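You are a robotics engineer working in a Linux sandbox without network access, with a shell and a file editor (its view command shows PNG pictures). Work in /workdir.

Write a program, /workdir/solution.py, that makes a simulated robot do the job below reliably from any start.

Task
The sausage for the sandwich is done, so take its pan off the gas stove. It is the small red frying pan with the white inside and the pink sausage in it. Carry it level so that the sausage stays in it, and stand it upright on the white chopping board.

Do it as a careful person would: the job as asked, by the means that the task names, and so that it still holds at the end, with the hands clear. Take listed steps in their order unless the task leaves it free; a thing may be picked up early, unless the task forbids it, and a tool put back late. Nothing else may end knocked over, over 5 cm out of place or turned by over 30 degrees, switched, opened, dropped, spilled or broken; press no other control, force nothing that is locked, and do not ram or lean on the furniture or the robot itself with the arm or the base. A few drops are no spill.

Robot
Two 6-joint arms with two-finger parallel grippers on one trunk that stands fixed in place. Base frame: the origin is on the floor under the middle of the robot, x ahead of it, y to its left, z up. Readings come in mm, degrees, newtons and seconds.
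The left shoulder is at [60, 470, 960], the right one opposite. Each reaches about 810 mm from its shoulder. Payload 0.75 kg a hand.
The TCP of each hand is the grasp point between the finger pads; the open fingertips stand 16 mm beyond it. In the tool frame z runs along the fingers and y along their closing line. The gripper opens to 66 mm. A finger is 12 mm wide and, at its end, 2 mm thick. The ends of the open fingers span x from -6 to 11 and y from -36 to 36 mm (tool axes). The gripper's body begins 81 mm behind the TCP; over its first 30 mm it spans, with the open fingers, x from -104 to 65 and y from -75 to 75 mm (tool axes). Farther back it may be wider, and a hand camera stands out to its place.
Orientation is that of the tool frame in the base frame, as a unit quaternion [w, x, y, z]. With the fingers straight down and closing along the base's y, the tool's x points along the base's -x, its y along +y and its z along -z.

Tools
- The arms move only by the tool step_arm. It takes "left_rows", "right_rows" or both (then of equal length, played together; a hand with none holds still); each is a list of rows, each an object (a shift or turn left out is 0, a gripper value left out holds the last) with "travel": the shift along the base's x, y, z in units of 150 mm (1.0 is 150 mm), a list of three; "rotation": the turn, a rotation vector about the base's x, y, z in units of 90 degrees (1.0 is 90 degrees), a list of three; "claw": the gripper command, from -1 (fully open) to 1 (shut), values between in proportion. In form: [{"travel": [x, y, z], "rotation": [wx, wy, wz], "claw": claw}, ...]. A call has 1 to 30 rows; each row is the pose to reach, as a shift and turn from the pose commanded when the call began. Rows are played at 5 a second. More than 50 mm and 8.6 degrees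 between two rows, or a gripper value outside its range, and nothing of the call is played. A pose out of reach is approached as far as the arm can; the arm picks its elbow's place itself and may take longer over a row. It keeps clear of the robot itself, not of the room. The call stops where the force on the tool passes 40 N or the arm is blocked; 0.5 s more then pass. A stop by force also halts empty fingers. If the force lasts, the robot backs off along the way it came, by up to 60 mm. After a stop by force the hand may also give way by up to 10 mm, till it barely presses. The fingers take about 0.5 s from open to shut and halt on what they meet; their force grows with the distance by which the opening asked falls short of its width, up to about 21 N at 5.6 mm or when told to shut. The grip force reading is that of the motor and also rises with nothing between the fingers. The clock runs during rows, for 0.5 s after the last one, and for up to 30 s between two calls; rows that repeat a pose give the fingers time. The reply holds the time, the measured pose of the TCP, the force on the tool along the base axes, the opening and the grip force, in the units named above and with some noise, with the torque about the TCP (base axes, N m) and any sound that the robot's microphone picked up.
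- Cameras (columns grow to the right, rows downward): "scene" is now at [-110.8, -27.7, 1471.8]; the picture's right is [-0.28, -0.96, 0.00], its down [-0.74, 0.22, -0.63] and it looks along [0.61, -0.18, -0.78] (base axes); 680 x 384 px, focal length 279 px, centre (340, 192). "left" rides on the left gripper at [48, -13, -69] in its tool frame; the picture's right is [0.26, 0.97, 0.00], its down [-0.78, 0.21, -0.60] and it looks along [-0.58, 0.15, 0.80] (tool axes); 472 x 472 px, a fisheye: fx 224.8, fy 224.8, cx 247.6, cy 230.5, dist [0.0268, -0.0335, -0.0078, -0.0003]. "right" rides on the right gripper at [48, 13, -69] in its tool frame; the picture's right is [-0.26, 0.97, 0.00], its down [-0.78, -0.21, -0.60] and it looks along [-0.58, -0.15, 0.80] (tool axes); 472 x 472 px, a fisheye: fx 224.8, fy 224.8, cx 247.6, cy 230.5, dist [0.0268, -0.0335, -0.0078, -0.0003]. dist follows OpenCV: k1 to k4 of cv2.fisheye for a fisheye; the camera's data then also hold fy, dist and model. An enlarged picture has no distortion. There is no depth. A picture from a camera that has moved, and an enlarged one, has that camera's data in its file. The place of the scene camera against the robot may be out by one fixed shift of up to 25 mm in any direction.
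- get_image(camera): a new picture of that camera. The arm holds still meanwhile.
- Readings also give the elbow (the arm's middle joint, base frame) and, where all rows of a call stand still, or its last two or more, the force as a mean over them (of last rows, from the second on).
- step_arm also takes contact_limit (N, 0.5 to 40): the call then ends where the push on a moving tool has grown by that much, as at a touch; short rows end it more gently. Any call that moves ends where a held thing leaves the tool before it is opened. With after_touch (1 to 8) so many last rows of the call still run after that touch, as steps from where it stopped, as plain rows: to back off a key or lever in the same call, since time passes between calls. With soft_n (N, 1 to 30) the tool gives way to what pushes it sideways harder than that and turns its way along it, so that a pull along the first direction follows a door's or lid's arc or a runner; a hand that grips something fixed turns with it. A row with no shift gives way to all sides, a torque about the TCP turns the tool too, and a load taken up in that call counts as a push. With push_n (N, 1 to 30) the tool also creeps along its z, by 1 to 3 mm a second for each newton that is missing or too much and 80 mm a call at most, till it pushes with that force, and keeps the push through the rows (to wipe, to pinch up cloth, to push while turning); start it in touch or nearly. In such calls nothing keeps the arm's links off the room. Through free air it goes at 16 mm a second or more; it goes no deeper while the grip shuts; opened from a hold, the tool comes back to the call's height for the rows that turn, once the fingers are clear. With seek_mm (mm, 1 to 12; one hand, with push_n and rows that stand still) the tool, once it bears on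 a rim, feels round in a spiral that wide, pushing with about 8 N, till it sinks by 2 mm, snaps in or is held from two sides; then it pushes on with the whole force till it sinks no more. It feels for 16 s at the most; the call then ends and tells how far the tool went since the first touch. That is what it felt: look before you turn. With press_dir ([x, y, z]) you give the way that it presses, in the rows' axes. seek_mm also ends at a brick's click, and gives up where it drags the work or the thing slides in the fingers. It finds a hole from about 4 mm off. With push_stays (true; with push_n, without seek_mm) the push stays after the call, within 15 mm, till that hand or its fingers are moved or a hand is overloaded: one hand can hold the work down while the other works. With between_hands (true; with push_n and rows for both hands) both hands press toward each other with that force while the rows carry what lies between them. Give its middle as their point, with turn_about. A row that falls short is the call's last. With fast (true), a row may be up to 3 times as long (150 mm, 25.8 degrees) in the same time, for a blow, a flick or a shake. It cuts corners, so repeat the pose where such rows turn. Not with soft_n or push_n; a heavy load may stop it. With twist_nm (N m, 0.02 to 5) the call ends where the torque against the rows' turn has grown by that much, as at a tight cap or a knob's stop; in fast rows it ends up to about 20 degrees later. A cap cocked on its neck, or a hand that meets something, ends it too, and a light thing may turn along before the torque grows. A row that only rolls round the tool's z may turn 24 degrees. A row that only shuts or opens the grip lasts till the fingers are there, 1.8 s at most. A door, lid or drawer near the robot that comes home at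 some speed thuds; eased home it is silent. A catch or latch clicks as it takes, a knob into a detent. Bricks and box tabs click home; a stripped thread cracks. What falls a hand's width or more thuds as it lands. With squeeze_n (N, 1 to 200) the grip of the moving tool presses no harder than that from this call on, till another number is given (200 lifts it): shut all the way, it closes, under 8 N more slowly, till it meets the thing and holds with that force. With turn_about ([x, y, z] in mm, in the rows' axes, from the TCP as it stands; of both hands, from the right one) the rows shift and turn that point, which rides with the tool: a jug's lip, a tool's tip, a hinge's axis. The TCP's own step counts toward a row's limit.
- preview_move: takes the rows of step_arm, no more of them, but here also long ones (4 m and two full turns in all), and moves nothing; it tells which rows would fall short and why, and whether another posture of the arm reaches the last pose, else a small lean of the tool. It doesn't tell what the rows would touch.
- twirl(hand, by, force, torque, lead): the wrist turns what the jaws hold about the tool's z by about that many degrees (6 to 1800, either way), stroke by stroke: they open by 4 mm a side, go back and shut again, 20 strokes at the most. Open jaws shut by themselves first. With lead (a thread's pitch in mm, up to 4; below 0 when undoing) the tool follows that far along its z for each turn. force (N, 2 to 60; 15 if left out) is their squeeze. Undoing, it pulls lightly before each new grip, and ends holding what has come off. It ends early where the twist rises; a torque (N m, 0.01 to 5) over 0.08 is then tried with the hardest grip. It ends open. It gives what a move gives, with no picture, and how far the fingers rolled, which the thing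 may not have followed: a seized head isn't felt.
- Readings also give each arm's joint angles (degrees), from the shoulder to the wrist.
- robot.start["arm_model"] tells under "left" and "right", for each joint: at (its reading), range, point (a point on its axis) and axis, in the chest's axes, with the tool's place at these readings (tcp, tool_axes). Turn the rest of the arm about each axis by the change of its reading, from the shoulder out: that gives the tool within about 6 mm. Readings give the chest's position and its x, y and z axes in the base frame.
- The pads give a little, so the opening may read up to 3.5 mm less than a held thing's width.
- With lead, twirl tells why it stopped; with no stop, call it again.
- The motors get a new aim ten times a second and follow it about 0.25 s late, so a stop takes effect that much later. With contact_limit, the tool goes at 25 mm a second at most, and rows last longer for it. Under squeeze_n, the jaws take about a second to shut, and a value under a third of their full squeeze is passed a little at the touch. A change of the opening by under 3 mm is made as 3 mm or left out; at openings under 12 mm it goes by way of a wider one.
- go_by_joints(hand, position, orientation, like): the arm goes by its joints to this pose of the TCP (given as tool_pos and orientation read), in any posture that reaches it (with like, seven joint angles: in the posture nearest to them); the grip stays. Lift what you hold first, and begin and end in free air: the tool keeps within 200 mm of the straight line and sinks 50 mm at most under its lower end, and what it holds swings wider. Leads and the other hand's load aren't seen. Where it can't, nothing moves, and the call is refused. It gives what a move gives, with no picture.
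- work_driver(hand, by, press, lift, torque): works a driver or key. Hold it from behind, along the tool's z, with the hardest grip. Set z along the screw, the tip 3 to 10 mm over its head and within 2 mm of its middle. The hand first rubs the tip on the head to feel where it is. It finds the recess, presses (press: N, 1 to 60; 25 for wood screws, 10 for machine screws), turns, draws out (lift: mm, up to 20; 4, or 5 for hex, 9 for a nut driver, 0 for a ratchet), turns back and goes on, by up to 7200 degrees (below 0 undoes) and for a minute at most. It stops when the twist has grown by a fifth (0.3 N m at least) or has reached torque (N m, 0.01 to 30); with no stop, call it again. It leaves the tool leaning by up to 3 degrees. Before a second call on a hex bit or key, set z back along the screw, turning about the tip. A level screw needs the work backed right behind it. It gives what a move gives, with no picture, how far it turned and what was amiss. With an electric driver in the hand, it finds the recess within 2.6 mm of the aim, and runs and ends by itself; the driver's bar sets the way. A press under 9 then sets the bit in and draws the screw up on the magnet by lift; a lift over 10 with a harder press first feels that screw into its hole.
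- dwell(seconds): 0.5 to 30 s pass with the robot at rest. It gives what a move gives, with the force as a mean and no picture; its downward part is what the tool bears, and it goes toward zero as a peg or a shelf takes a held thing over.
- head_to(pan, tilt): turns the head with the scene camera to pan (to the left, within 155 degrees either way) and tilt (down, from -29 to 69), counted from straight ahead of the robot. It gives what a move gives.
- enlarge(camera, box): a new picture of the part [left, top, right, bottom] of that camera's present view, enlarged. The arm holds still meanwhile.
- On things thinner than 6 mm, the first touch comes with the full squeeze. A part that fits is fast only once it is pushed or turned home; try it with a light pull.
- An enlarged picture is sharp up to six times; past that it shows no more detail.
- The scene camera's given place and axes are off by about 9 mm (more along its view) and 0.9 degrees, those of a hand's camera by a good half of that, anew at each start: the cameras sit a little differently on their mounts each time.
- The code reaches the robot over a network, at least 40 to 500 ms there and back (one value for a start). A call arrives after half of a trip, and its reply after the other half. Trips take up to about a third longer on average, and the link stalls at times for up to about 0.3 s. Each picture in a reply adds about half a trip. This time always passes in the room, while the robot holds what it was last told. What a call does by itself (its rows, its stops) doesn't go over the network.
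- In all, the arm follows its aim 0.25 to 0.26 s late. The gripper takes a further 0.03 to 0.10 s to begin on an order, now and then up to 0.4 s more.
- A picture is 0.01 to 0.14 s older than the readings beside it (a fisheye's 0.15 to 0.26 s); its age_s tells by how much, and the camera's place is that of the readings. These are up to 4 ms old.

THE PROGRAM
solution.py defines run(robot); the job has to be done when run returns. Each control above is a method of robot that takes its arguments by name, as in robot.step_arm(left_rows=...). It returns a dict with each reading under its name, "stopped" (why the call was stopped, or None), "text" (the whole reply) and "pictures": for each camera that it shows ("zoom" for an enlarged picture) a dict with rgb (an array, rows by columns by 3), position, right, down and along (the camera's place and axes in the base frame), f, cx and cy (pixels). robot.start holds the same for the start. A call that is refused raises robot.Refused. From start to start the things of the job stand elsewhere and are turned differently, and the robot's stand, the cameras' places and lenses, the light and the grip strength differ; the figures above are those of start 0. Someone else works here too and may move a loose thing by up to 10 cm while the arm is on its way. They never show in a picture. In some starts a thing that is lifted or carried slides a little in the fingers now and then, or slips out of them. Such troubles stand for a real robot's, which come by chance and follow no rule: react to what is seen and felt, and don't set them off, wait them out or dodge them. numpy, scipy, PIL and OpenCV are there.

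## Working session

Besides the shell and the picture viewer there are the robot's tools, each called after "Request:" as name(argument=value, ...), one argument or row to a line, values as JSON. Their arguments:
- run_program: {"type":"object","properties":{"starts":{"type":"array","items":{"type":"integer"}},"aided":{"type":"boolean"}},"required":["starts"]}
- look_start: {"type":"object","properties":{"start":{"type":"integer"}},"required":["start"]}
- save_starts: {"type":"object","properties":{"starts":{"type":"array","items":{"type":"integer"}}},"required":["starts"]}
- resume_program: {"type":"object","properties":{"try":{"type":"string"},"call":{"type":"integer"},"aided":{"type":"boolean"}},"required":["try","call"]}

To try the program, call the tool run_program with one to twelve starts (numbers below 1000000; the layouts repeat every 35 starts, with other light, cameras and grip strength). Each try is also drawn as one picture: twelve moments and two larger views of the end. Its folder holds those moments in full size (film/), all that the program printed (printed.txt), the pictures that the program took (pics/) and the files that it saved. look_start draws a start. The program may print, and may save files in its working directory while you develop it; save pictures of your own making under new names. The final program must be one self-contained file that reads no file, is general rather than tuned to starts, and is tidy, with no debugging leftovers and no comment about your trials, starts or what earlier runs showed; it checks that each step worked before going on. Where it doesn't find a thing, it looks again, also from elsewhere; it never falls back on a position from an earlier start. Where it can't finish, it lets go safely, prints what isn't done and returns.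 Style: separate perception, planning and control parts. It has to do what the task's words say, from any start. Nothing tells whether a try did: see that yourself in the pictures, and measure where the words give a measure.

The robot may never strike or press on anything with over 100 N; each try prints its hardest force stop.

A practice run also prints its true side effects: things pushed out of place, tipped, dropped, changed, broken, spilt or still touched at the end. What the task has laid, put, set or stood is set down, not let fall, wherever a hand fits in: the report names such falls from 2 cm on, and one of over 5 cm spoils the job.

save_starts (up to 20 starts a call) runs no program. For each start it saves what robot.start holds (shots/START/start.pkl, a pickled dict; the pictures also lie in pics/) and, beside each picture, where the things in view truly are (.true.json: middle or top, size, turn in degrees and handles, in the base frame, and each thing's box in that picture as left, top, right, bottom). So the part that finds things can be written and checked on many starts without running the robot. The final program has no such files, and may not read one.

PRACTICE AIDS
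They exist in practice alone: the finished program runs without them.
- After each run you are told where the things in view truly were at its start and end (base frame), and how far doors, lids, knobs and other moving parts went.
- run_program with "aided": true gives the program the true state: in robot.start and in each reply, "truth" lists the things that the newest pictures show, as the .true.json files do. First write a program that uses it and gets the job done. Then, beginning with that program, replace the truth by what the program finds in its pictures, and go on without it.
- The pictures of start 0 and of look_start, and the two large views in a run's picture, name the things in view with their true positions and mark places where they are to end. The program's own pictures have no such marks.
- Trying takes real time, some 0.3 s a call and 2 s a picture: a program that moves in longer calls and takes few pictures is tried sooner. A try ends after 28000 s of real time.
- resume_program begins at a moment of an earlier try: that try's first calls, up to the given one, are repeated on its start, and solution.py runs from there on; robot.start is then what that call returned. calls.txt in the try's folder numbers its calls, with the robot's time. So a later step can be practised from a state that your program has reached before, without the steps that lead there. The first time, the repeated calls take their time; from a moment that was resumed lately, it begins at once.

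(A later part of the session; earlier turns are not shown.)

View /tmp/v/a.png

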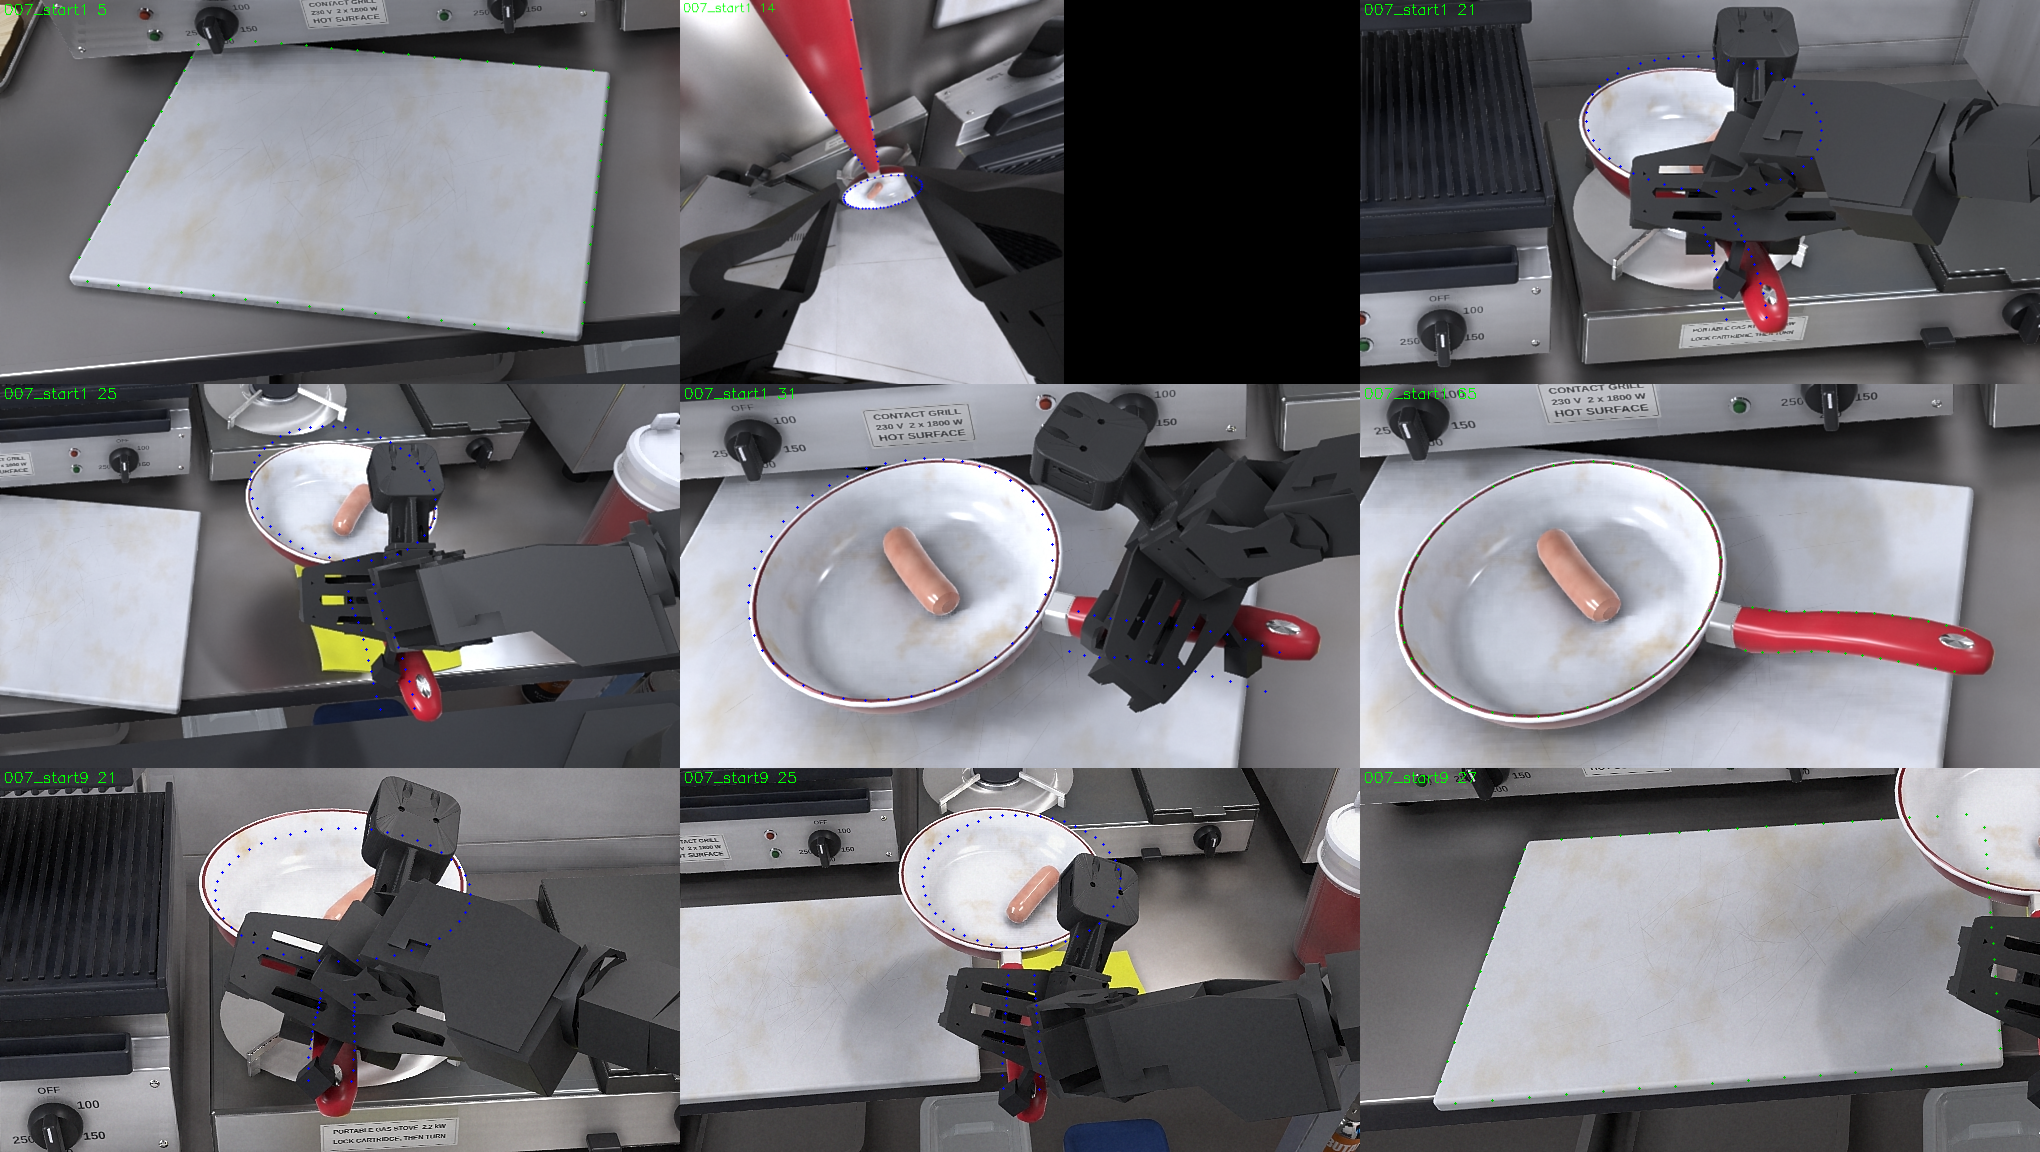

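```bash
cd /workdir && cat src/1_head.py src/2_per.py
```

```text
"""Take the red frying pan off the stove and stand it on the white chopping board.

The pan and the board are found by fitting their outlines to the pictures. The
hand camera guides the right hand to the handle; the scene camera then keeps the
pan level, brings it over the board and tells when it has come to rest.
Lengths are in mm and angles in degrees.
"""
from dataclasses import dataclass

import cv2
import numpy as np
from scipy import ndimage
from scipy.interpolate import PchipInterpolator
from scipy.optimize import least_squares
from scipy.spatial.transform import Rotation, Slerp

# ---------------------------------------------------------------------------
# Geometry
# ---------------------------------------------------------------------------

UP = np.array([0.0, 0.0, 1.0])

# The pan's frame: origin under the middle of the bowl, x along the handle, z up.
RIM_RADIUS, RIM_HEIGHT = 90.3, 39.0     # the thin red line round the rim
FOOT_RADIUS = 65.0
HANDLE = PchipInterpolator(             # x -> height, half width, half thickness
    [111, 124, 141, 156, 176, 197, 218, 238, 250],
    [[29.3, 10.8, 14.3], [31.0, 11.0, 13.2], [36.8, 11.4, 10.8],
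     [42.6, 11.6, 9.6], [48.4, 12.4, 8.6], [52.1, 12.9, 8.4],
     [53.6, 13.2, 8.4], [53.0, 12.1, 7.0], [52.5, 8.0, 6.0]])

# The board's frame: origin in the middle of its top, y along its long sides.
BOARD_HALF = np.array([130.0, 200.0])

# In the right tool's frame: its camera, and the edges of the open fingers as that
# camera sees them (both ends and the outward direction of each).
HAND_CAMERA = np.array([48.0, 13.0, -69.0])
FINGER_EDGES = np.array([[[10.5, -38.2, 5.9], [17.5, -55.8, -30.8], [1, 0, 0]],
                         [[1.5, -29.7, -0.9], [-15.5, -34.5, -47.0], [0, 1, 0]],
                         [[10.4, 38.5, 5.3], [17.4, 55.3, -31.3], [1, 0, 0]],
                         [[3.6, 30.1, -2.6], [-12.3, 34.4, -47.7], [0, -1, 0]]])


def unit(v):
    return v / np.maximum(np.linalg.norm(v, axis=-1, keepdims=True), 1e-9)


def turn(vector):
    """The matrix (or matrices) of a rotation vector."""
    return Rotation.from_rotvec(vector, degrees=True).as_matrix()


def turn_between(start, end):
    """The rotation vector that takes one orientation to another."""
    return Rotation.from_matrix(end @ start.T).as_rotvec(degrees=True)


def bearing(v):
    return np.degrees(np.arctan2(v[1], v[0]))


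def circle(radius, height, count):
    a = np.linspace(0, 2 * np.pi, count, endpoint=False)
    return np.column_stack([radius * np.cos(a), radius * np.sin(a), np.full(count, height)])


def handle_axis(x):
    """Points on the middle line of the handle."""
    x = np.asarray(x, float)
    return np.stack([x, np.zeros_like(x), HANDLE(x)[..., 0]], axis=-1)


@dataclass
class Pose:
    p: np.ndarray
    R: np.ndarray

    @staticmethod
    def level(place, yaw):
        return Pose(np.array(place, float), turn(yaw * UP))

    def __matmul__(self, other):
        return Pose(self.at(other.p), self.R @ other.R)

    def at(self, points):
        return self.p + np.asarray(points, float) @ self.R.T

    def local(self, points):
        return (points - self.p) @ self.R

    def inverse(self):
        return Pose(-self.p @ self.R, self.R.T)

    def moved(self, shift, rotation=(0, 0, 0)):
        return Pose(self.p + shift, turn(rotation) @ self.R)

    @property
    def yaw(self):
        return bearing(self.R[:, 0])

    @property
    def tilt(self):
        return np.degrees(np.arccos(np.clip(self.R[2, 2], -1, 1)))


# ---------------------------------------------------------------------------
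# Perception
# ---------------------------------------------------------------------------

SEARCH_HEIGHTS = np.arange(760.0, 961.0, 25.0)      # where a thing may stand
SEARCH_MIDDLE, SEARCH_RADIUS = np.array([450.0, 0.0]), 700.0
RIM_POINTS = 90
PAN_MIDDLE = np.array([70.0, 0.0, RIM_HEIGHT])


class View:
    """A picture with the model of the camera that took it."""

    def __init__(self, picture):
        self.rgb = cv2.GaussianBlur(np.asarray(picture["rgb"], np.float32), (0, 0), 0.6)
        axes = np.column_stack([picture["right"], picture["down"], picture["along"]])
        self.camera = Pose(np.array(picture["position"], float), Rotation.from_matrix(axes).as_matrix())
        self.focal = np.array([picture["f"], picture.get("fy", picture["f"])])
        self.centre = np.array([picture["cx"], picture["cy"]]) - 0.5
        self.fisheye = picture["dist"] if picture.get("model") == "fisheye" else None
        self.size = np.array(self.rgb.shape[1::-1])

    def project(self, points):
        d = self.camera.local(points)
        if self.fisheye is None:
            return self.centre + self.focal * d[..., :2] / np.maximum(d[..., 2:], 1.0)
        angle = np.arctan2(np.hypot(d[..., 0], d[..., 1]), d[..., 2]).clip(0, 1.35)
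        bent = angle * np.polyval([*self.fisheye[::-1], 1.0], angle ** 2)
        return self.centre + self.focal * unit(d[..., :2]) * bent[..., None]

    def on_plane(self, pixels, height):
        """Where the rays of an undistorted picture meet a level plane."""
        rays = np.column_stack([(pixels - self.centre) / self.focal, np.ones(len(pixels))]) @ self.camera.R.T
        return self.camera.p + rays * ((height - self.camera.p[2]) / np.minimum(rays[:, 2:], -1e-3))

    def pixels_per_mm(self, point):
        return self.focal[0] / np.linalg.norm(point - self.camera.p)

    def box(self, points, margin):
        """The part of the picture that holds the points with a margin in mm, or None."""
        pixels = self.project(points)
        pad = margin * self.pixels_per_mm(points.mean(0))
        low = np.clip(pixels.min(0) - pad, 0, self.size)
        high = np.clip(pixels.max(0) + pad, 0, self.size)
        return [int(v) for v in (*low, *high)] if (high - low).min() > 20 else None

    def red(self):
        r, g, b = cv2.split(self.rgb)
        return ((r - np.maximum(g, b) > 0.36 * (r + 20)) & (g - b < 0.08 * r)).astype(np.float32)

    def pink(self):
        r, g, b = cv2.split(self.rgb)
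        return ((r - g > 0.13 * r) & (g > 0.42 * r) & (g - b > -0.03 * r)
                & (g - b < r - g) & (r > 80)).astype(np.float32)

    def whiteness(self):
        lowest = self.rgb.min(2)
        return np.clip(lowest / np.percentile(lowest, 97), 0, 1).astype(np.float32)

    def rim_line(self):
        """Thin red lines next to white."""
        r, g, b = cv2.split(self.rgb)
        patch = np.ones((7, 7), np.uint8)
        ridge = cv2.morphologyEx(cv2.GaussianBlur(r - (g + b) / 2, (0, 0), 0.7), cv2.MORPH_TOPHAT, patch)
        return (ridge > 11) & (cv2.dilate(self.whiteness(), patch) > 0.7)


def sample(image, pixels):
    return cv2.remap(image, pixels.astype(np.float32), None, cv2.INTER_LINEAR)


class Profiles:
    """The colours along short lines that cross an outline from inside to outside."""

    STEP, BORDER = 0.25, 5.0        # pixels

    def __init__(self, view, pose, outline, reach):
        self.points, along, outward = outline
        self.pixels = view.project(pose.at(self.points))
        along = unit(view.project(pose.at(self.points + along)) - self.pixels)
        outward = view.project(pose.at(self.points + outward)) - self.pixels
        across = np.column_stack([-along[:, 1], along[:, 0]])
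        self.across = across * np.sign(np.sum(across * outward, axis=1, keepdims=True))
        self.view = view
        self.reach = max(2.5, reach * view.pixels_per_mm(pose.p))
        self.offsets = np.arange(-self.reach - self.BORDER, self.reach + self.BORDER, self.STEP)
        lines = self.pixels[:, None] + self.across[:, None] * self.offsets[:, None]
        self.rgb = np.mean([sample(view.rgb, lines + k * along[:, None]) for k in (-1.5, 0, 1.5)], axis=0)
        self.found = np.zeros(len(self.points), bool)

    def shifted(self, values, pixels):
        """The values that lie so many pixels farther out."""
        index = np.arange(len(self.offsets)) + round(pixels / self.STEP)
        return values[:, index.clip(0, len(self.offsets) - 1)]

    def fall(self, values):
        """How fast the values fall outward, per pixel."""
        return -ndimage.gaussian_filter1d(values, 0.8 / self.STEP, axis=1, order=1, mode="nearest") / self.STEP

    def pick(self, strength):
        """Move each point to its strongest response; one under 1 counts as none."""
        weight = np.exp(-0.5 * (self.offsets / self.reach) ** 2) * (abs(self.offsets) <= self.reach)
        peaks = strength * (strength >= ndimage.maximum_filter1d(strength, 3, axis=1))
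        best = np.argmax(peaks * weight, axis=1)
        self.found = (peaks * (weight > 0))[np.arange(len(best)), best] > 1
        self.pixels = self.pixels + self.across * self.offsets[best, None]
        return self

    def errors(self, pose):
        miss = self.view.project(pose.at(self.points)) - self.pixels
        return np.sum(miss * self.across, axis=1) * self.found


def fit_outline(pose, match, reaches, level_weight=0.0):
    """Refine a pose till its outline lies on the picture's; also tells which points do."""
    for reach in reaches:
        edges = match(pose, reach)

        def errors(x):
            trial = pose.moved(x[:3], x[3:])
            return np.r_[edges.errors(trial), 0.01 * x, np.tile(level_weight * trial.R[:2, 2], 20)]

        x = least_squares(errors, np.zeros(6), loss="cauchy", f_scale=max(0.5, reach / 5), max_nfev=25).x
        pose = pose.moved(x[:3], x[3:])
    return pose, edges.found & (abs(edges.errors(pose)) < 1.2)


def pan_outline(eye):
    """Points, tangents and outward directions of the rim and of the handle's silhouette."""
    radial = circle(1, 0, RIM_POINTS)
    parts = [(circle(RIM_RADIUS, RIM_HEIGHT, RIM_POINTS), np.cross(UP, radial), radial)]
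    x = np.linspace(113, 240, 26)
    z, wide, thick = HANDLE(x).T
    eye_y, eye_z = eye[1] / wide, (eye[2] - z - HANDLE(x, 1)[:, 0] * (eye[0] - x)) / thick
    for side in (-1, 1):
        a = np.arctan2(eye_z, eye_y) + side * np.arccos(1 / np.maximum(np.hypot(eye_y, eye_z), 1))
        points = np.column_stack([x, wide * np.cos(a), z + thick * np.sin(a)])
        parts.append((points, unit(np.gradient(points, axis=0)), np.column_stack([0 * a, np.cos(a), np.sin(a)])))
    return [np.vstack(column) for column in zip(*parts)]


def match_pan(view, pan, reach):
    lines = Profiles(view, pan, pan_outline(pan.local(view.camera.p)), reach)
    r, g, b = np.moveaxis(lines.rgb, -1, 0)
    tint = ndimage.gaussian_filter1d(r - (g + b) / 2, 2, axis=1)
    inside = lines.shifted(g, -3)
    ridge = tint - np.maximum(lines.shifted(tint, -2.5), lines.shifted(tint, 2.5))
    rim = ridge / (0.025 * (inside + 40)) * (inside > 70)
    redness = tint / (r + 20)
    handle = lines.fall(tint) / 6 * (lines.shifted(redness, -2.5) > 0.33) * (lines.shifted(redness, 4) < 0.3)
    return lines.pick(np.vstack([rim[:RIM_POINTS], handle[RIM_POINTS:]]))


class PanScorer:
    """Rates many poses of the pan at once by the colours that they land on."""

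    def __init__(self, view):
        self.view = view
        self.red, self.white = view.red(), view.whiteness()
        self.to_rim = ndimage.distance_transform_edt(~view.rim_line()).astype(np.float32)

    def values(self, image, places, turns, points):
        return sample(image, self.view.project(places[:, None] + points @ turns.transpose(0, 2, 1)))

    def __call__(self, places, turns, blur):
        red = cv2.GaussianBlur(self.red, (0, 0), blur / 2)
        rim = 1 / (1 + (self.to_rim / np.float32(blur)) ** 2)
        axis = handle_axis(np.linspace(115, 250, 10))
        beside = np.vstack([axis[2::2] + [0, 28, 0], axis[2::2] - [0, 28, 0], [[275, 0, 53]]])
        terms = [(1.0, red, axis), (-1.0, red, beside), (1.0, self.white, circle(76, RIM_HEIGHT, 12)),
                 (-0.4, self.white, circle(106, RIM_HEIGHT, 12)), (1.5, rim, circle(RIM_RADIUS, RIM_HEIGHT, 24))]
        return sum(w * self.values(image, places, turns, points).mean(1) for w, image, points in terms)


def pan_candidates(view, count=4):
    """Rough poses, best first, of red handles with a white bowl at one end."""
    score = PanScorer(view)
    pink = cv2.dilate(cv2.erode(view.pink(), np.ones((3, 3), np.uint8)), np.ones((9, 9), np.uint8))
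    pixels = 2.0 * np.argwhere(score.red[::2, ::2] > 0)[:, ::-1]
    middle = handle_axis(185)
    inside = np.vstack([circle(55, RIM_HEIGHT, 10), circle(20, RIM_HEIGHT, 4)])
    rated = []
    for height in SEARCH_HEIGHTS[::2]:
        spots = view.on_plane(pixels, height + middle[2])
        spots = spots[np.linalg.norm(spots[:, :2] - SEARCH_MIDDLE, axis=1) < SEARCH_RADIUS]
        if len(spots) == 0:
            continue
        spots = spots[::1 + len(spots) // 600]
        turns = np.tile(turn(np.outer(np.arange(0, 360, 8), UP)), (len(spots), 1, 1))
        places = np.repeat(spots, len(turns) // len(spots), axis=0) - turns @ middle
        marks = score(places, turns, 2.0) + 0.4 * score.values(pink, places, turns, inside).max(1)
        rated += [(marks[i], Pose(places[i], turns[i])) for i in np.argsort(-marks)[:300]]
    chosen = []
    for _, pan in sorted(rated, key=lambda item: -item[0]):
        if len(chosen) < count and all(
                np.linalg.norm(view.project(pan.p) - view.project(other.p)) > 20 for other in chosen):
            chosen.append(pan)
    return chosen


def locate_pan(view, guess, shift, yaw, tilt):
    """The pan's pose, sought about a guess that is that uncertain; None if it isn't there."""
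    score, random = PanScorer(view), np.random.default_rng(0)
    scale = view.pixels_per_mm(guess.p)
    sight = np.r_[0.05 * (guess.at(PAN_MIDDLE) - view.camera.p), 0, 0, 0]
    doubt = np.diag(np.square([shift] * 3 + [tilt, tilt, yaw])) + np.outer(sight, sight)
    best, most = None, 0
    for widen in (0.5, 1.0, 1.0, 1.5):
        mean, spread = np.zeros(6), widen ** 2 * doubt
        for blur in (12, 10, 8, 6, 5, 4, 3, 2):
            x = random.multivariate_normal(mean, spread, 1200)
            turns = turn(x[:, 3:]) @ guess.R
            places = guess.at(PAN_MIDDLE) + x[:, :3] - turns @ PAN_MIDDLE
            top = np.argsort(-score(places, turns, max(1.5, blur * scale)))[:40]
            mean, spread = x[top].mean(0), 1.5 * np.cov(x[top].T)
        pan, agrees = fit_outline(Pose(places[top[0]], turns[top[0]]),
                                  lambda pose, reach: match_pan(view, pose, reach), (8, 4, 2, 2))
        rim, handle = agrees[:RIM_POINTS].mean(), agrees[RIM_POINTS:].mean()
        if rim > 0.33 and handle > 0.3 and rim + handle > max(most, 0.85):
            best, most = pan, rim + handle
        if most > 1.4:
            break
    return best


def holds_sausage(view, pan):
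    """Whether a pink patch of some size shows inside the rim."""
    bowl = np.zeros(view.rgb.shape[:2], np.float32)
    cv2.fillPoly(bowl, [view.project(pan.at(circle(RIM_RADIUS - 5, RIM_HEIGHT, 40))).astype(np.int32)], 1)
    patch = cv2.morphologyEx(view.pink() * bowl, cv2.MORPH_OPEN, np.ones((3, 3), np.uint8))
    return patch.sum() / view.pixels_per_mm(pan.p) ** 2 > 120


def rough_board(view, heights, cell=6.0):
    """The level rectangle of the board's size that is whitest inside and best edged."""
    white = view.whiteness()
    steps = np.arange(-SEARCH_RADIUS, SEARCH_RADIUS, cell)
    grid = np.stack([*np.meshgrid(steps, steps, indexing="ij"), np.zeros((len(steps),) * 2)], axis=-1)
    half = np.round(BOARD_HALF / cell).astype(int)
    corners = np.float32([[0, 0], [0, 1], [1, 1], [1, 0]]) * 40 + len(steps) // 2
    best, board = -1.0, None
    for height in heights:
        for yaw in range(-90, 90, 3):
            frame = Pose.level([*SEARCH_MIDDLE, height], yaw)
            seen = view.project(frame.at(grid[corners[:, 1].astype(int), corners[:, 0].astype(int)]))
            top = cv2.warpPerspective(white, cv2.getPerspectiveTransform(np.float32(seen), corners), grid.shape[:2])
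            marks = 3 * ndimage.uniform_filter(np.clip((top - 0.6) / 0.25, 0, 1), 2 * half - 3)
            for axis in (0, 1):
                for side in (-1, 1):
                    inner, outer = np.roll(top, 2 * side, axis), np.roll(top, -2 * side, axis)
                    edge = np.clip((inner - outer) / 0.2, 0, 1) * (inner > 0.7)
                    edge = ndimage.uniform_filter1d(edge, 2 * half[1 - axis], axis=1 - axis)
                    marks += np.roll(edge, -side * half[axis], axis)
            if marks.max() > best:
                best = marks.max()
                board = Pose(frame.at(grid[np.unravel_index(marks.argmax(), marks.shape)]), frame.R)
    return board


def board_outline():
    """Points, tangents and outward directions of the board's top edges, side by side."""
    parts = []
    for outward in np.array([[1.0, 0, 0], [0, 1, 0], [-1, 0, 0], [0, -1, 0]]):
        along = np.cross(UP, outward)
        out, length = BOARD_HALF @ abs(outward[:2]), BOARD_HALF @ abs(along[:2])
        points = out * outward + np.outer(np.linspace(-0.92, 0.92, 30) * length, along)
        parts.append((points, np.tile(along, (30, 1)), np.tile(outward, (30, 1))))
    return [np.vstack(column) for column in zip(*parts)]


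def match_board(view, board, reach):
    lines = Profiles(view, board, board_outline(), reach)
    grey = lines.rgb.min(2)
    white = np.percentile(grey[:, 0], 70) + 1
    return lines.pick(lines.fall(grey) / (0.015 * white) * (lines.shifted(grey, -3) > 0.85 * white))


def locate_board(view, guess):
    """The board's pose near a guess, or None if its edges aren't there."""
    board, agrees = fit_outline(guess, lambda pose, reach: match_board(view, pose, reach),
                                (22, 12, 6, 3), level_weight=15.0)
    sides = np.sort(agrees.reshape(4, -1).mean(1))
    return board if sides[1] > 0.25 and sides.mean() > 0.45 and board.tilt < 6 else None


def finger_shift(pictures):
    """Where the open fingers show against where they should, in tool axes.

    Takes pairs of a hand picture and the tool's pose as read beside it.
    """
    ends, outward = FINGER_EDGES[:, :2], np.repeat(FINGER_EDGES[:, 2], 12, axis=0)
    points = np.vstack([np.linspace(a, b, 12) for a, b in ends])
    grid = np.mgrid[-7:8, -7:8, -7:8].reshape(3, -1).T
    best = np.zeros(3)
    for step, gap in ((2.0, 1.5), (0.5, 0.7)):
        shifts = best + step * grid
        marks = np.zeros(len(shifts))
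        for view, tool in pictures:
            light = np.log(view.rgb.max(2) + 25)
            outer, inner = (sample(light, view.project(tool.at(shifts[:, None] + points + side * outward)))
                            for side in (gap, -gap))
            marks += (np.clip(outer - inner, 0, 0.4) - np.clip(inner - np.log(100), 0, 0.4)).mean(1)
        best = shifts[marks.argmax()]
    return best
```

```bash
cd /workdir && cat src/3_plan.py src/4_ctl.py dev/wrap.py dev/show.py; ls runs; ls
```

```text
# ---------------------------------------------------------------------------
# Planning
# ---------------------------------------------------------------------------

SHOULDERS = {"left": np.array([60.0, 470.0, 960.0]), "right": np.array([60.0, -470.0, 960.0])}
WRIST_LENGTH = 200.0        # from the wrist's middle to the TCP
WRIST_REACH = 580.0         # from the shoulder, with the elbow still well bent
FINGERS_DOWN = np.diag([-1.0, 1.0, -1.0])
PARK_RADIUS, PARK_HEIGHT = 240.0, 1150.0

GRIP_DEPTH = 5.0            # of the TCP past the handle's middle
HEEL_GAP = 6.0              # between the handle and the camera housing before the lift
DROOP = 7.0                 # of the pan, beyond what the joints read, once it hangs
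LIFT = 35.0
CARRY_HEIGHT = 45.0         # over the board
LANDING_SHIFT = np.array([-12.0, 12.0, 0.0])    # from the board's middle, base axes


def park_path(hand, tool):
    """Up, in toward the shoulder and only then round it, out of the scene camera's way."""
    over_shoulder = np.array([*SHOULDERS[hand][:2], PARK_HEIGHT])
    arc = np.linspace(bearing(tool.p - over_shoulder), 0, 5)
    risen = Pose(np.array([*tool.p[:2], max(tool.p[2], PARK_HEIGHT - 100)]), tool.R)
    return [risen] + [Pose(over_shoulder + PARK_RADIUS * turn(a * UP)[:, 0], FINGERS_DOWN) for a in arc]


def handle_grip(x, lean):
    """The tool's pose, in the pan's frame, that holds the handle at x.

    The pads alone cannot bear the bowl's moment. So the hand slants back till
    its heel, the camera housing, is just over the handle and props it.
    """
    middle = handle_axis(x)
    for slant in np.arange(0.0, 60.0, 0.5):
        axes = turn([0, slant, 0]) @ turn(180 * UP) @ FINGERS_DOWN
        heel = middle + axes @ (HAND_CAMERA + GRIP_DEPTH * UP)
        height, _, half_thickness = HANDLE(heel[0])
        if heel[2] <= height + half_thickness + HEEL_GAP:
            break
    axes = turn(lean * unit(handle_axis(heel[0]) - middle)) @ axes
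    return Pose(middle + GRIP_DEPTH * axes[:, 2], axes)


def above_grip(pan, grip, distance):
    """The tool's pose that far up and back from its grip."""
    return pan @ grip.moved(distance * unit(UP - 2 * grip.R[:, 2]))


def choose_grip(pan):
    """The upright grip nearest to the bowl that is in easy reach, else the one least out of it."""
    def overreach(grip):
        wrist = (pan @ grip).at(-WRIST_LENGTH * UP) + LIFT * UP
        return max(0.0, np.linalg.norm(wrist - SHOULDERS["right"]) - WRIST_REACH)

    return min((handle_grip(x, lean) for lean in (0, -10, 10, -20, 20, -30, 30) for x in (128, 140, 152)),
               key=overreach)


def landing_pose(board):
    """The pan on the middle of the board, with its handle toward the right shoulder."""
    place = board.p + LANDING_SHIFT
    return Pose.level(place, bearing(SHOULDERS["right"] - place))


def at_height(pose, z):
    return Pose.level([*pose.p[:2], z], pose.yaw)


def drawn_out(pan, landing):
    """The pan drawn toward the robot, out from between its neighbours, abreast of the board."""
    return Pose.level([min(pan.p[0], landing.p[0] - 10), *pan.p[1:]], pan.yaw)


def foot_gap(pan, board):
    """The height of the pan's lowest point over the board."""
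    return board.local(pan.at(circle(FOOT_RADIUS, 0, 16)))[:, 2].min()


def over_board(pan, board):
    return np.all(abs(board.local(pan.p)[:2]) < BOARD_HALF - RIM_RADIUS + [10, -40])


def stands_on(pan, board):
    return over_board(pan, board) and abs(foot_gap(pan, board)) < 15 and pan.tilt < 6


# ---------------------------------------------------------------------------
# Control
# ---------------------------------------------------------------------------

HEAD_AIMS = [(-5, 45), (-25, 45), (15, 50), (-10, 60), (-50, 45), (40, 45)]
OPEN, SHUT = -1, 1
MAX_ROWS = 30
ATTEMPTS = 5


class Mishap(Exception):
    """A step did not work."""


class Arm:
    """One arm. Its joints are soft, so each move is reckoned from the measured pose."""

    def __init__(self, robot, hand):
        self.robot, self.hand, self.reading = robot, hand, robot.start

    @property
    def tool(self):
        quaternion = np.roll(self.reading[f"{self.hand}_orientation"], -1)
        return Pose(np.array(self.reading[f"{self.hand}_tool_pos"]), Rotation.from_quat(quaternion).as_matrix())

    @property
    def opening(self):
        return self.reading[f"{self.hand}_width"]

    def play(self, rows):
        self.reading = self.robot.step_arm(**{f"{self.hand}_rows": rows})
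        if self.reading["stopped"]:
            raise Mishap(f"the {self.hand} arm was stopped ({self.reading['stopped']})")

    def grip(self, claw):
        self.play([{"claw": claw}] * 5)

    def follow(self, path, speed=25.0, rest=2):
        """Go through the poses at about speed mm a row, starting and ending gently."""
        poses, marks = [self.tool], [0.0]
        for pose in path:
            marks.append(marks[-1] + max(np.linalg.norm(pose.p - poses[-1].p) / speed, 1e-3,
                                         np.linalg.norm(turn_between(poses[-1].R, pose.R)) / (speed / 5)))
            poses.append(pose)
        count = max(2, int(np.ceil(marks[-1])))
        times = marks[-1] * np.sin(np.linspace(0, np.pi / 2, count + 1)) ** 2
        times = np.pad(times, (0, rest), mode="edge")
        places = np.column_stack([np.interp(times, marks, [pose.p[k] for pose in poses]) for k in range(3)])
        turns = Slerp(marks, Rotation.from_matrix([pose.R for pose in poses]))(times).as_matrix()
        for first in range(0, len(times) - 1, MAX_ROWS):
            self.play([{"travel": ((places[i] - places[first]) / 150).tolist(),
                        "rotation": (turn_between(turns[first], turns[i]) / 90).tolist()}
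                       for i in range(first + 1, min(first + 1 + MAX_ROWS, len(times)))])

    def miss(self, target):
        """How far the tool is from a pose, in mm, with a degree counted as two."""
        return max(np.linalg.norm(target.p - self.tool.p), 2 * np.linalg.norm(turn_between(self.tool.R, target.R)))

    def reach(self, target, speed, tolerance):
        """Go to a pose and make up for what friction and sag leave over."""
        for _ in range(4):
            if self.miss(target) < tolerance:
                return
            self.follow([target], speed)
            speed = min(speed, 6.0)
        if self.miss(target) > tolerance + 10:
            raise Mishap(f"the {self.hand} arm did not get where it should")

    def park(self):
        self.follow(park_path(self.hand, self.tool))


class Eyes:
    """Takes the pictures and has them read."""

    def __init__(self, robot, arm):
        self.robot, self.arm = robot, arm
        self.scene = None
        self.finger_pictures = [(View(robot.start["pictures"]["right"]), arm.tool)]

    def picture(self, camera):
        return View(self.robot.get_image(camera=camera)["pictures"][camera])

    def close_up(self, camera, whole, points, margin):
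        box = whole.box(points, margin)
        return View(self.robot.enlarge(camera=camera, box=box)["pictures"]["zoom"]) if box else self.picture(camera)

    def pan(self, guess, shift=10, yaw=5, tilt=5):
        """The pan near a guess in the scene camera (or None), and the picture of it."""
        points = guess.at(np.vstack([circle(RIM_RADIUS, RIM_HEIGHT, 12), handle_axis(250)]))
        view = self.close_up("scene", self.scene, points, 30 + shift)
        return locate_pan(view, guess, shift, yaw, tilt), view

    def board(self, heights):
        self.scene = self.picture("scene")
        guess = rough_board(self.scene, heights)
        return locate_board(self.close_up("scene", self.scene, guess.at(board_outline()[0]), 40), guess)

    def survey(self):
        """The pan, the board and whether the sausage is in the pan, all from one aim of the head."""
        without_sausage = None
        for pan_angle, tilt_angle in HEAD_AIMS:
            self.robot.head_to(pan=pan_angle, tilt=tilt_angle)
            board = self.board(SEARCH_HEIGHTS)
            for guess in pan_candidates(self.scene) if board else []:
                pan, view = self.pan(guess, shift=25, yaw=12, tilt=5)
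                if pan and holds_sausage(view, pan):
                    return pan, board
                without_sausage = without_sausage or pan
        raise Mishap("the sausage is not in the pan" if without_sausage else "the pan and the board are not in sight")

    def pan_from_hand(self, guess, shift):
        """The pan in the frame of the arm's readings, as it lies against the open fingers."""
        self.arm.reading = self.robot.dwell(seconds=0.5)
        whole, tool = self.picture("right"), self.arm.tool
        self.finger_pictures.append((whole, tool))
        offset = tool.R @ finger_shift(self.finger_pictures)
        guess = guess.moved(offset)
        rough = locate_pan(whole, guess, shift, 6, 4)
        points = (rough or guess).at(np.vstack([circle(RIM_RADIUS, RIM_HEIGHT, 12), handle_axis(200)]))
        view = self.close_up("right", whole, points, 15 if rough else 15 + shift)
        pan = locate_pan(view, rough or guess, 5 if rough else shift, 6, 4) or rough
        if pan is None:
            raise Mishap("the hand camera does not see the pan")
        return pan.moved(-offset)


class Hold:
    """Ties the held pan, as the scene camera sees it, to the arm's readings."""

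    def __init__(self, grip_point, pan, tool):
        self.grip = Pose(grip_point, pan.R.T @ tool.R)
        self.offset = tool.p - pan.at(grip_point)

    def tool_for(self, pan):
        return (pan @ self.grip).moved(self.offset)

    def pan_for(self, tool):
        return tool.moved(-self.offset) @ self.grip.inverse()


class Job:
    def __init__(self, robot):
        self.robot = robot
        self.arm = Arm(robot, "right")
        self.eyes = Eyes(robot, self.arm)
        self.board = None
        self.hold = None

    def holding(self):
        return self.hold is not None and 12 < self.arm.opening < 36

    def take(self, pan):
        """Bring the open fingers round the handle by sight and shut them."""
        grip = choose_grip(pan)
        hover = above_grip(pan, grip, 110)
        self.arm.follow([Pose(np.array([*(hover.p[:2] + self.arm.tool.p[:2]) / 2, PARK_HEIGHT - 40]), hover.R), hover])
        seen = self.eyes.pan_from_hand(pan, 35)
        for _ in range(3):
            grip = choose_grip(seen)
            self.arm.reach(above_grip(seen, grip, 50), 12, 8)
            before, seen = seen, self.eyes.pan_from_hand(seen, 12)
            if np.linalg.norm(seen.at(grip.p) - before.at(grip.p)) < 20:
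                break
        self.arm.reach(above_grip(seen, grip, 15), 8, 5)
        self.arm.reach(seen @ grip, 4, 3)
        tool = self.arm.tool
        self.arm.grip(SHUT)
        hanging = pan.moved(0, -DROOP * pan.R[:, 1])
        self.hold = Hold(grip.p, hanging.moved(pan.at(grip.p) - hanging.at(grip.p)), tool)
        if not self.holding():
            raise Mishap("the fingers missed the handle")

    def watch(self):
        """Where the held pan is; the hold is put right by what the scene camera sees."""
        if not self.holding():
            raise Mishap("the pan slipped out of the fingers")
        expected = self.hold.pan_for(self.arm.tool)
        pan, _ = self.eyes.pan(expected)
        if pan is None:
            return expected
        self.hold = Hold(self.hold.grip.p, pan, self.arm.tool)
        return pan

    def bring(self, target, speed, tolerance=12):
        """Move the held pan to a pose and see that it is there and level."""
        for _ in range(3):
            self.arm.reach(self.hold.tool_for(target), speed, 6)
            pan = self.watch()
            if np.linalg.norm(pan.p - target.p) < tolerance and pan.tilt < 4:
                break
            speed = 5
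        return pan

    def carry(self, pan):
        height = max(pan.p[2] + LIFT, self.board.p[2] + CARRY_HEIGHT)
        lifted = at_height(pan, height)
        self.bring(lifted, 4)
        self.bring(drawn_out(lifted, landing_pose(self.board)), 14, tolerance=25)
        self.board = self.eyes.board([self.board.p[2]]) or self.board
        self.bring(landing_pose(self.board).moved(CARRY_HEIGHT * UP), 14)

    def set_down(self):
        """Lower the pan step by step till it is on the board and sinks no more."""
        pan, sinking, idle = self.watch(), False, 0.0
        for _ in range(20):
            step = np.clip(0.7 * foot_gap(pan, self.board), 4, 20)
            self.arm.follow([self.arm.tool.moved(-step * UP)], 3)
            before, pan = pan, self.watch()
            sunk = before.p[2] - pan.p[2] > 0.35 * step
            sinking, idle = sinking or sunk, 0.0 if sunk else idle + step
            if sinking and idle >= 12 and foot_gap(pan, self.board) < 8:
                return
        raise Mishap("the pan did not come to rest on the board")

    def let_go(self):
        self.arm.grip(OPEN)
        self.hold = None
        tool = self.arm.tool
        self.arm.follow([tool.moved(100 * unit(UP - tool.R[:, 2]))], 10)
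        self.arm.park()

    def do(self):
        self.arm.park()
        Arm(self.robot, "left").park()
        for _ in range(ATTEMPTS):
            pan, self.board = self.eyes.survey()
            if stands_on(pan, self.board):
                return
            try:
                self.take(pan)
                self.carry(pan)
                self.set_down()
            except Mishap as mishap:
                print(f"Starting over: {mishap}.")
            self.let_go()
        raise Mishap("every attempt failed")


def run(robot):
    try:
        Job(robot).do()
        print("The pan stands on the board, with the sausage in it.")
    except (Mishap, robot.Refused) as trouble:
        print(f"Not done: {trouble}.")


# ---- practice only ----
import pickle, time as _time
np.set_printoptions(precision=1,suppress=True,linewidth=200)
Pose.__repr__=lambda s:f"{s.p} ypr={Rotation.from_matrix(s.R).as_euler('ZYX',degrees=True)}"
_LOG=[]; _FITS=[]; _TXT=[]
_print=print
def print(*a): _print(*a); _TXT.append('>>> '+' '.join(map(str,a)))
def _say(*a): _TXT.append(' '.join(map(str,a)))
class _Spy:
    def __init__(s,r): s._r=r; s.start=r.start; s.Refused=r.Refused; _LOG.append(('start',{},r.start))
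    def __getattr__(s,n):
        def f(**k):
            o=getattr(s._r,n)(**k); _LOG.append((n,k,o))
            if n=='step_arm':
                h='right' if 'right_rows' in k else 'left'; R=Rotation.from_quat(np.roll(o[h+'_orientation'],-1)).as_matrix(); r=k[h+'_rows'][-1]
                _say(f"#{len(_LOG)-1} t={o['time']} {h[0]} d={np.array(r.get('travel',[0]))*150} p={np.array(o[h+'_tool_pos'])} ypr={np.degrees([np.arctan2(-R[0,1],R[1,1]),np.arctan2(-R[2,2],-R[2,0]),np.arcsin(R[2,1])])} F={np.array(o[h+'_wrist_force']).round()} w={o[h+'_width']}",o['stopped'] or '',[l for l in o['text'].split('\n') if not l.startswith(('left','right','time','chest','head'))] or '')
            for t in o.get('truth') or []:
                if t['name']=='red frying pan' and n=='enlarge': _say('      truth',t['centre'],t['yaw'],'tilt',t['tilt'],t['foot_top_z'])
            return o
        return f
_vi=View.__init__
def _init(s,p): _vi(s,p); s.raw=p
View.__init__=_init
_fo=fit_outline; _last=[None]
def fit_outline(*a,**k):
    r=_fo(*a,**k); _last.append(r[1]); return r
def _spy(name):
    g=globals()[name]
    def f(*a,**k):
        del _last[:]; t=_time.process_time(); r=g(*a,**k); x=''
        if name=='locate_pan': x=[f'{m[:RIM_POINTS].mean():.2f}/{m[RIM_POINTS:].mean():.2f}' for m in _last]
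        if name=='locate_board': x=_last[-1].reshape(4,-1).mean(1)
        if name.startswith('locate'): _FITS.append((name,len(_LOG)-1,a[0].raw,(a[1].p,a[1].R),a[2:],r and (r.p,r.R)))
        _say(f'   #{len(_LOG)-1}',name,r,x,f'{_time.process_time()-t:.1f}s'); return r
    globals()[name]=f
for _n in ('locate_pan','locate_board','finger_shift','choose_grip','holds_sausage'): _spy(_n)
_run=run
def run(robot):
    try: _run(_Spy(robot))
    finally:
        pickle.dump((_LOG,_FITS),open('log.pkl','wb')); open('trace.txt','w').write('\n'.join(_TXT)+'\n')
import sys,pickle,glob
exec(open('src/1_head.py').read()+open('src/2_per.py').read())
ims=[]
for arg in sys.argv[2:]:
    run,ids=arg.split(':'); L,F=pickle.load(open(glob.glob(f'runs/{run}/log.pkl')[0],'rb'))
    for i in map(int,ids.split(',')):
        raw=list(L[i][2]['pictures'].values())[0]; v=View(raw); im=raw['rgb'][:,:,::-1].copy()
        for name,j,_,g,a,r in F:
            if j==i:
                P=Pose(*(r or g)); pts=(pan_outline(P.local(v.camera.p)) if name=='locate_pan' else board_outline())[0]
                for p in v.project(P.at(pts))[::2]: cv2.circle(im,tuple(p.round().astype(int).tolist()),1,(0,200,0) if r else (255,0,0),-1)
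        cv2.putText(im,f'{run} {i}',(3,14),0,.5,(0,255,0),1)
        if im.shape[0]>384: im=cv2.resize(im,(384,384),interpolation=cv2.INTER_AREA)
        ims.append(np.pad(im,((0,384-im.shape[0]),(0,680-im.shape[1]),(0,0))))
c=int(sys.argv[1])
while len(ims)%c: ims.append(ims[0]*0)
cv2.imwrite('/tmp/v/a.png',np.vstack([np.hstack(ims[i:i+c]) for i in range(0,len(ims),c)]))
003_start0
004_start7
005_start1
006_start1
007_start1
007_start9
dev
pics
runs
shots
solution.py
src
start0
```

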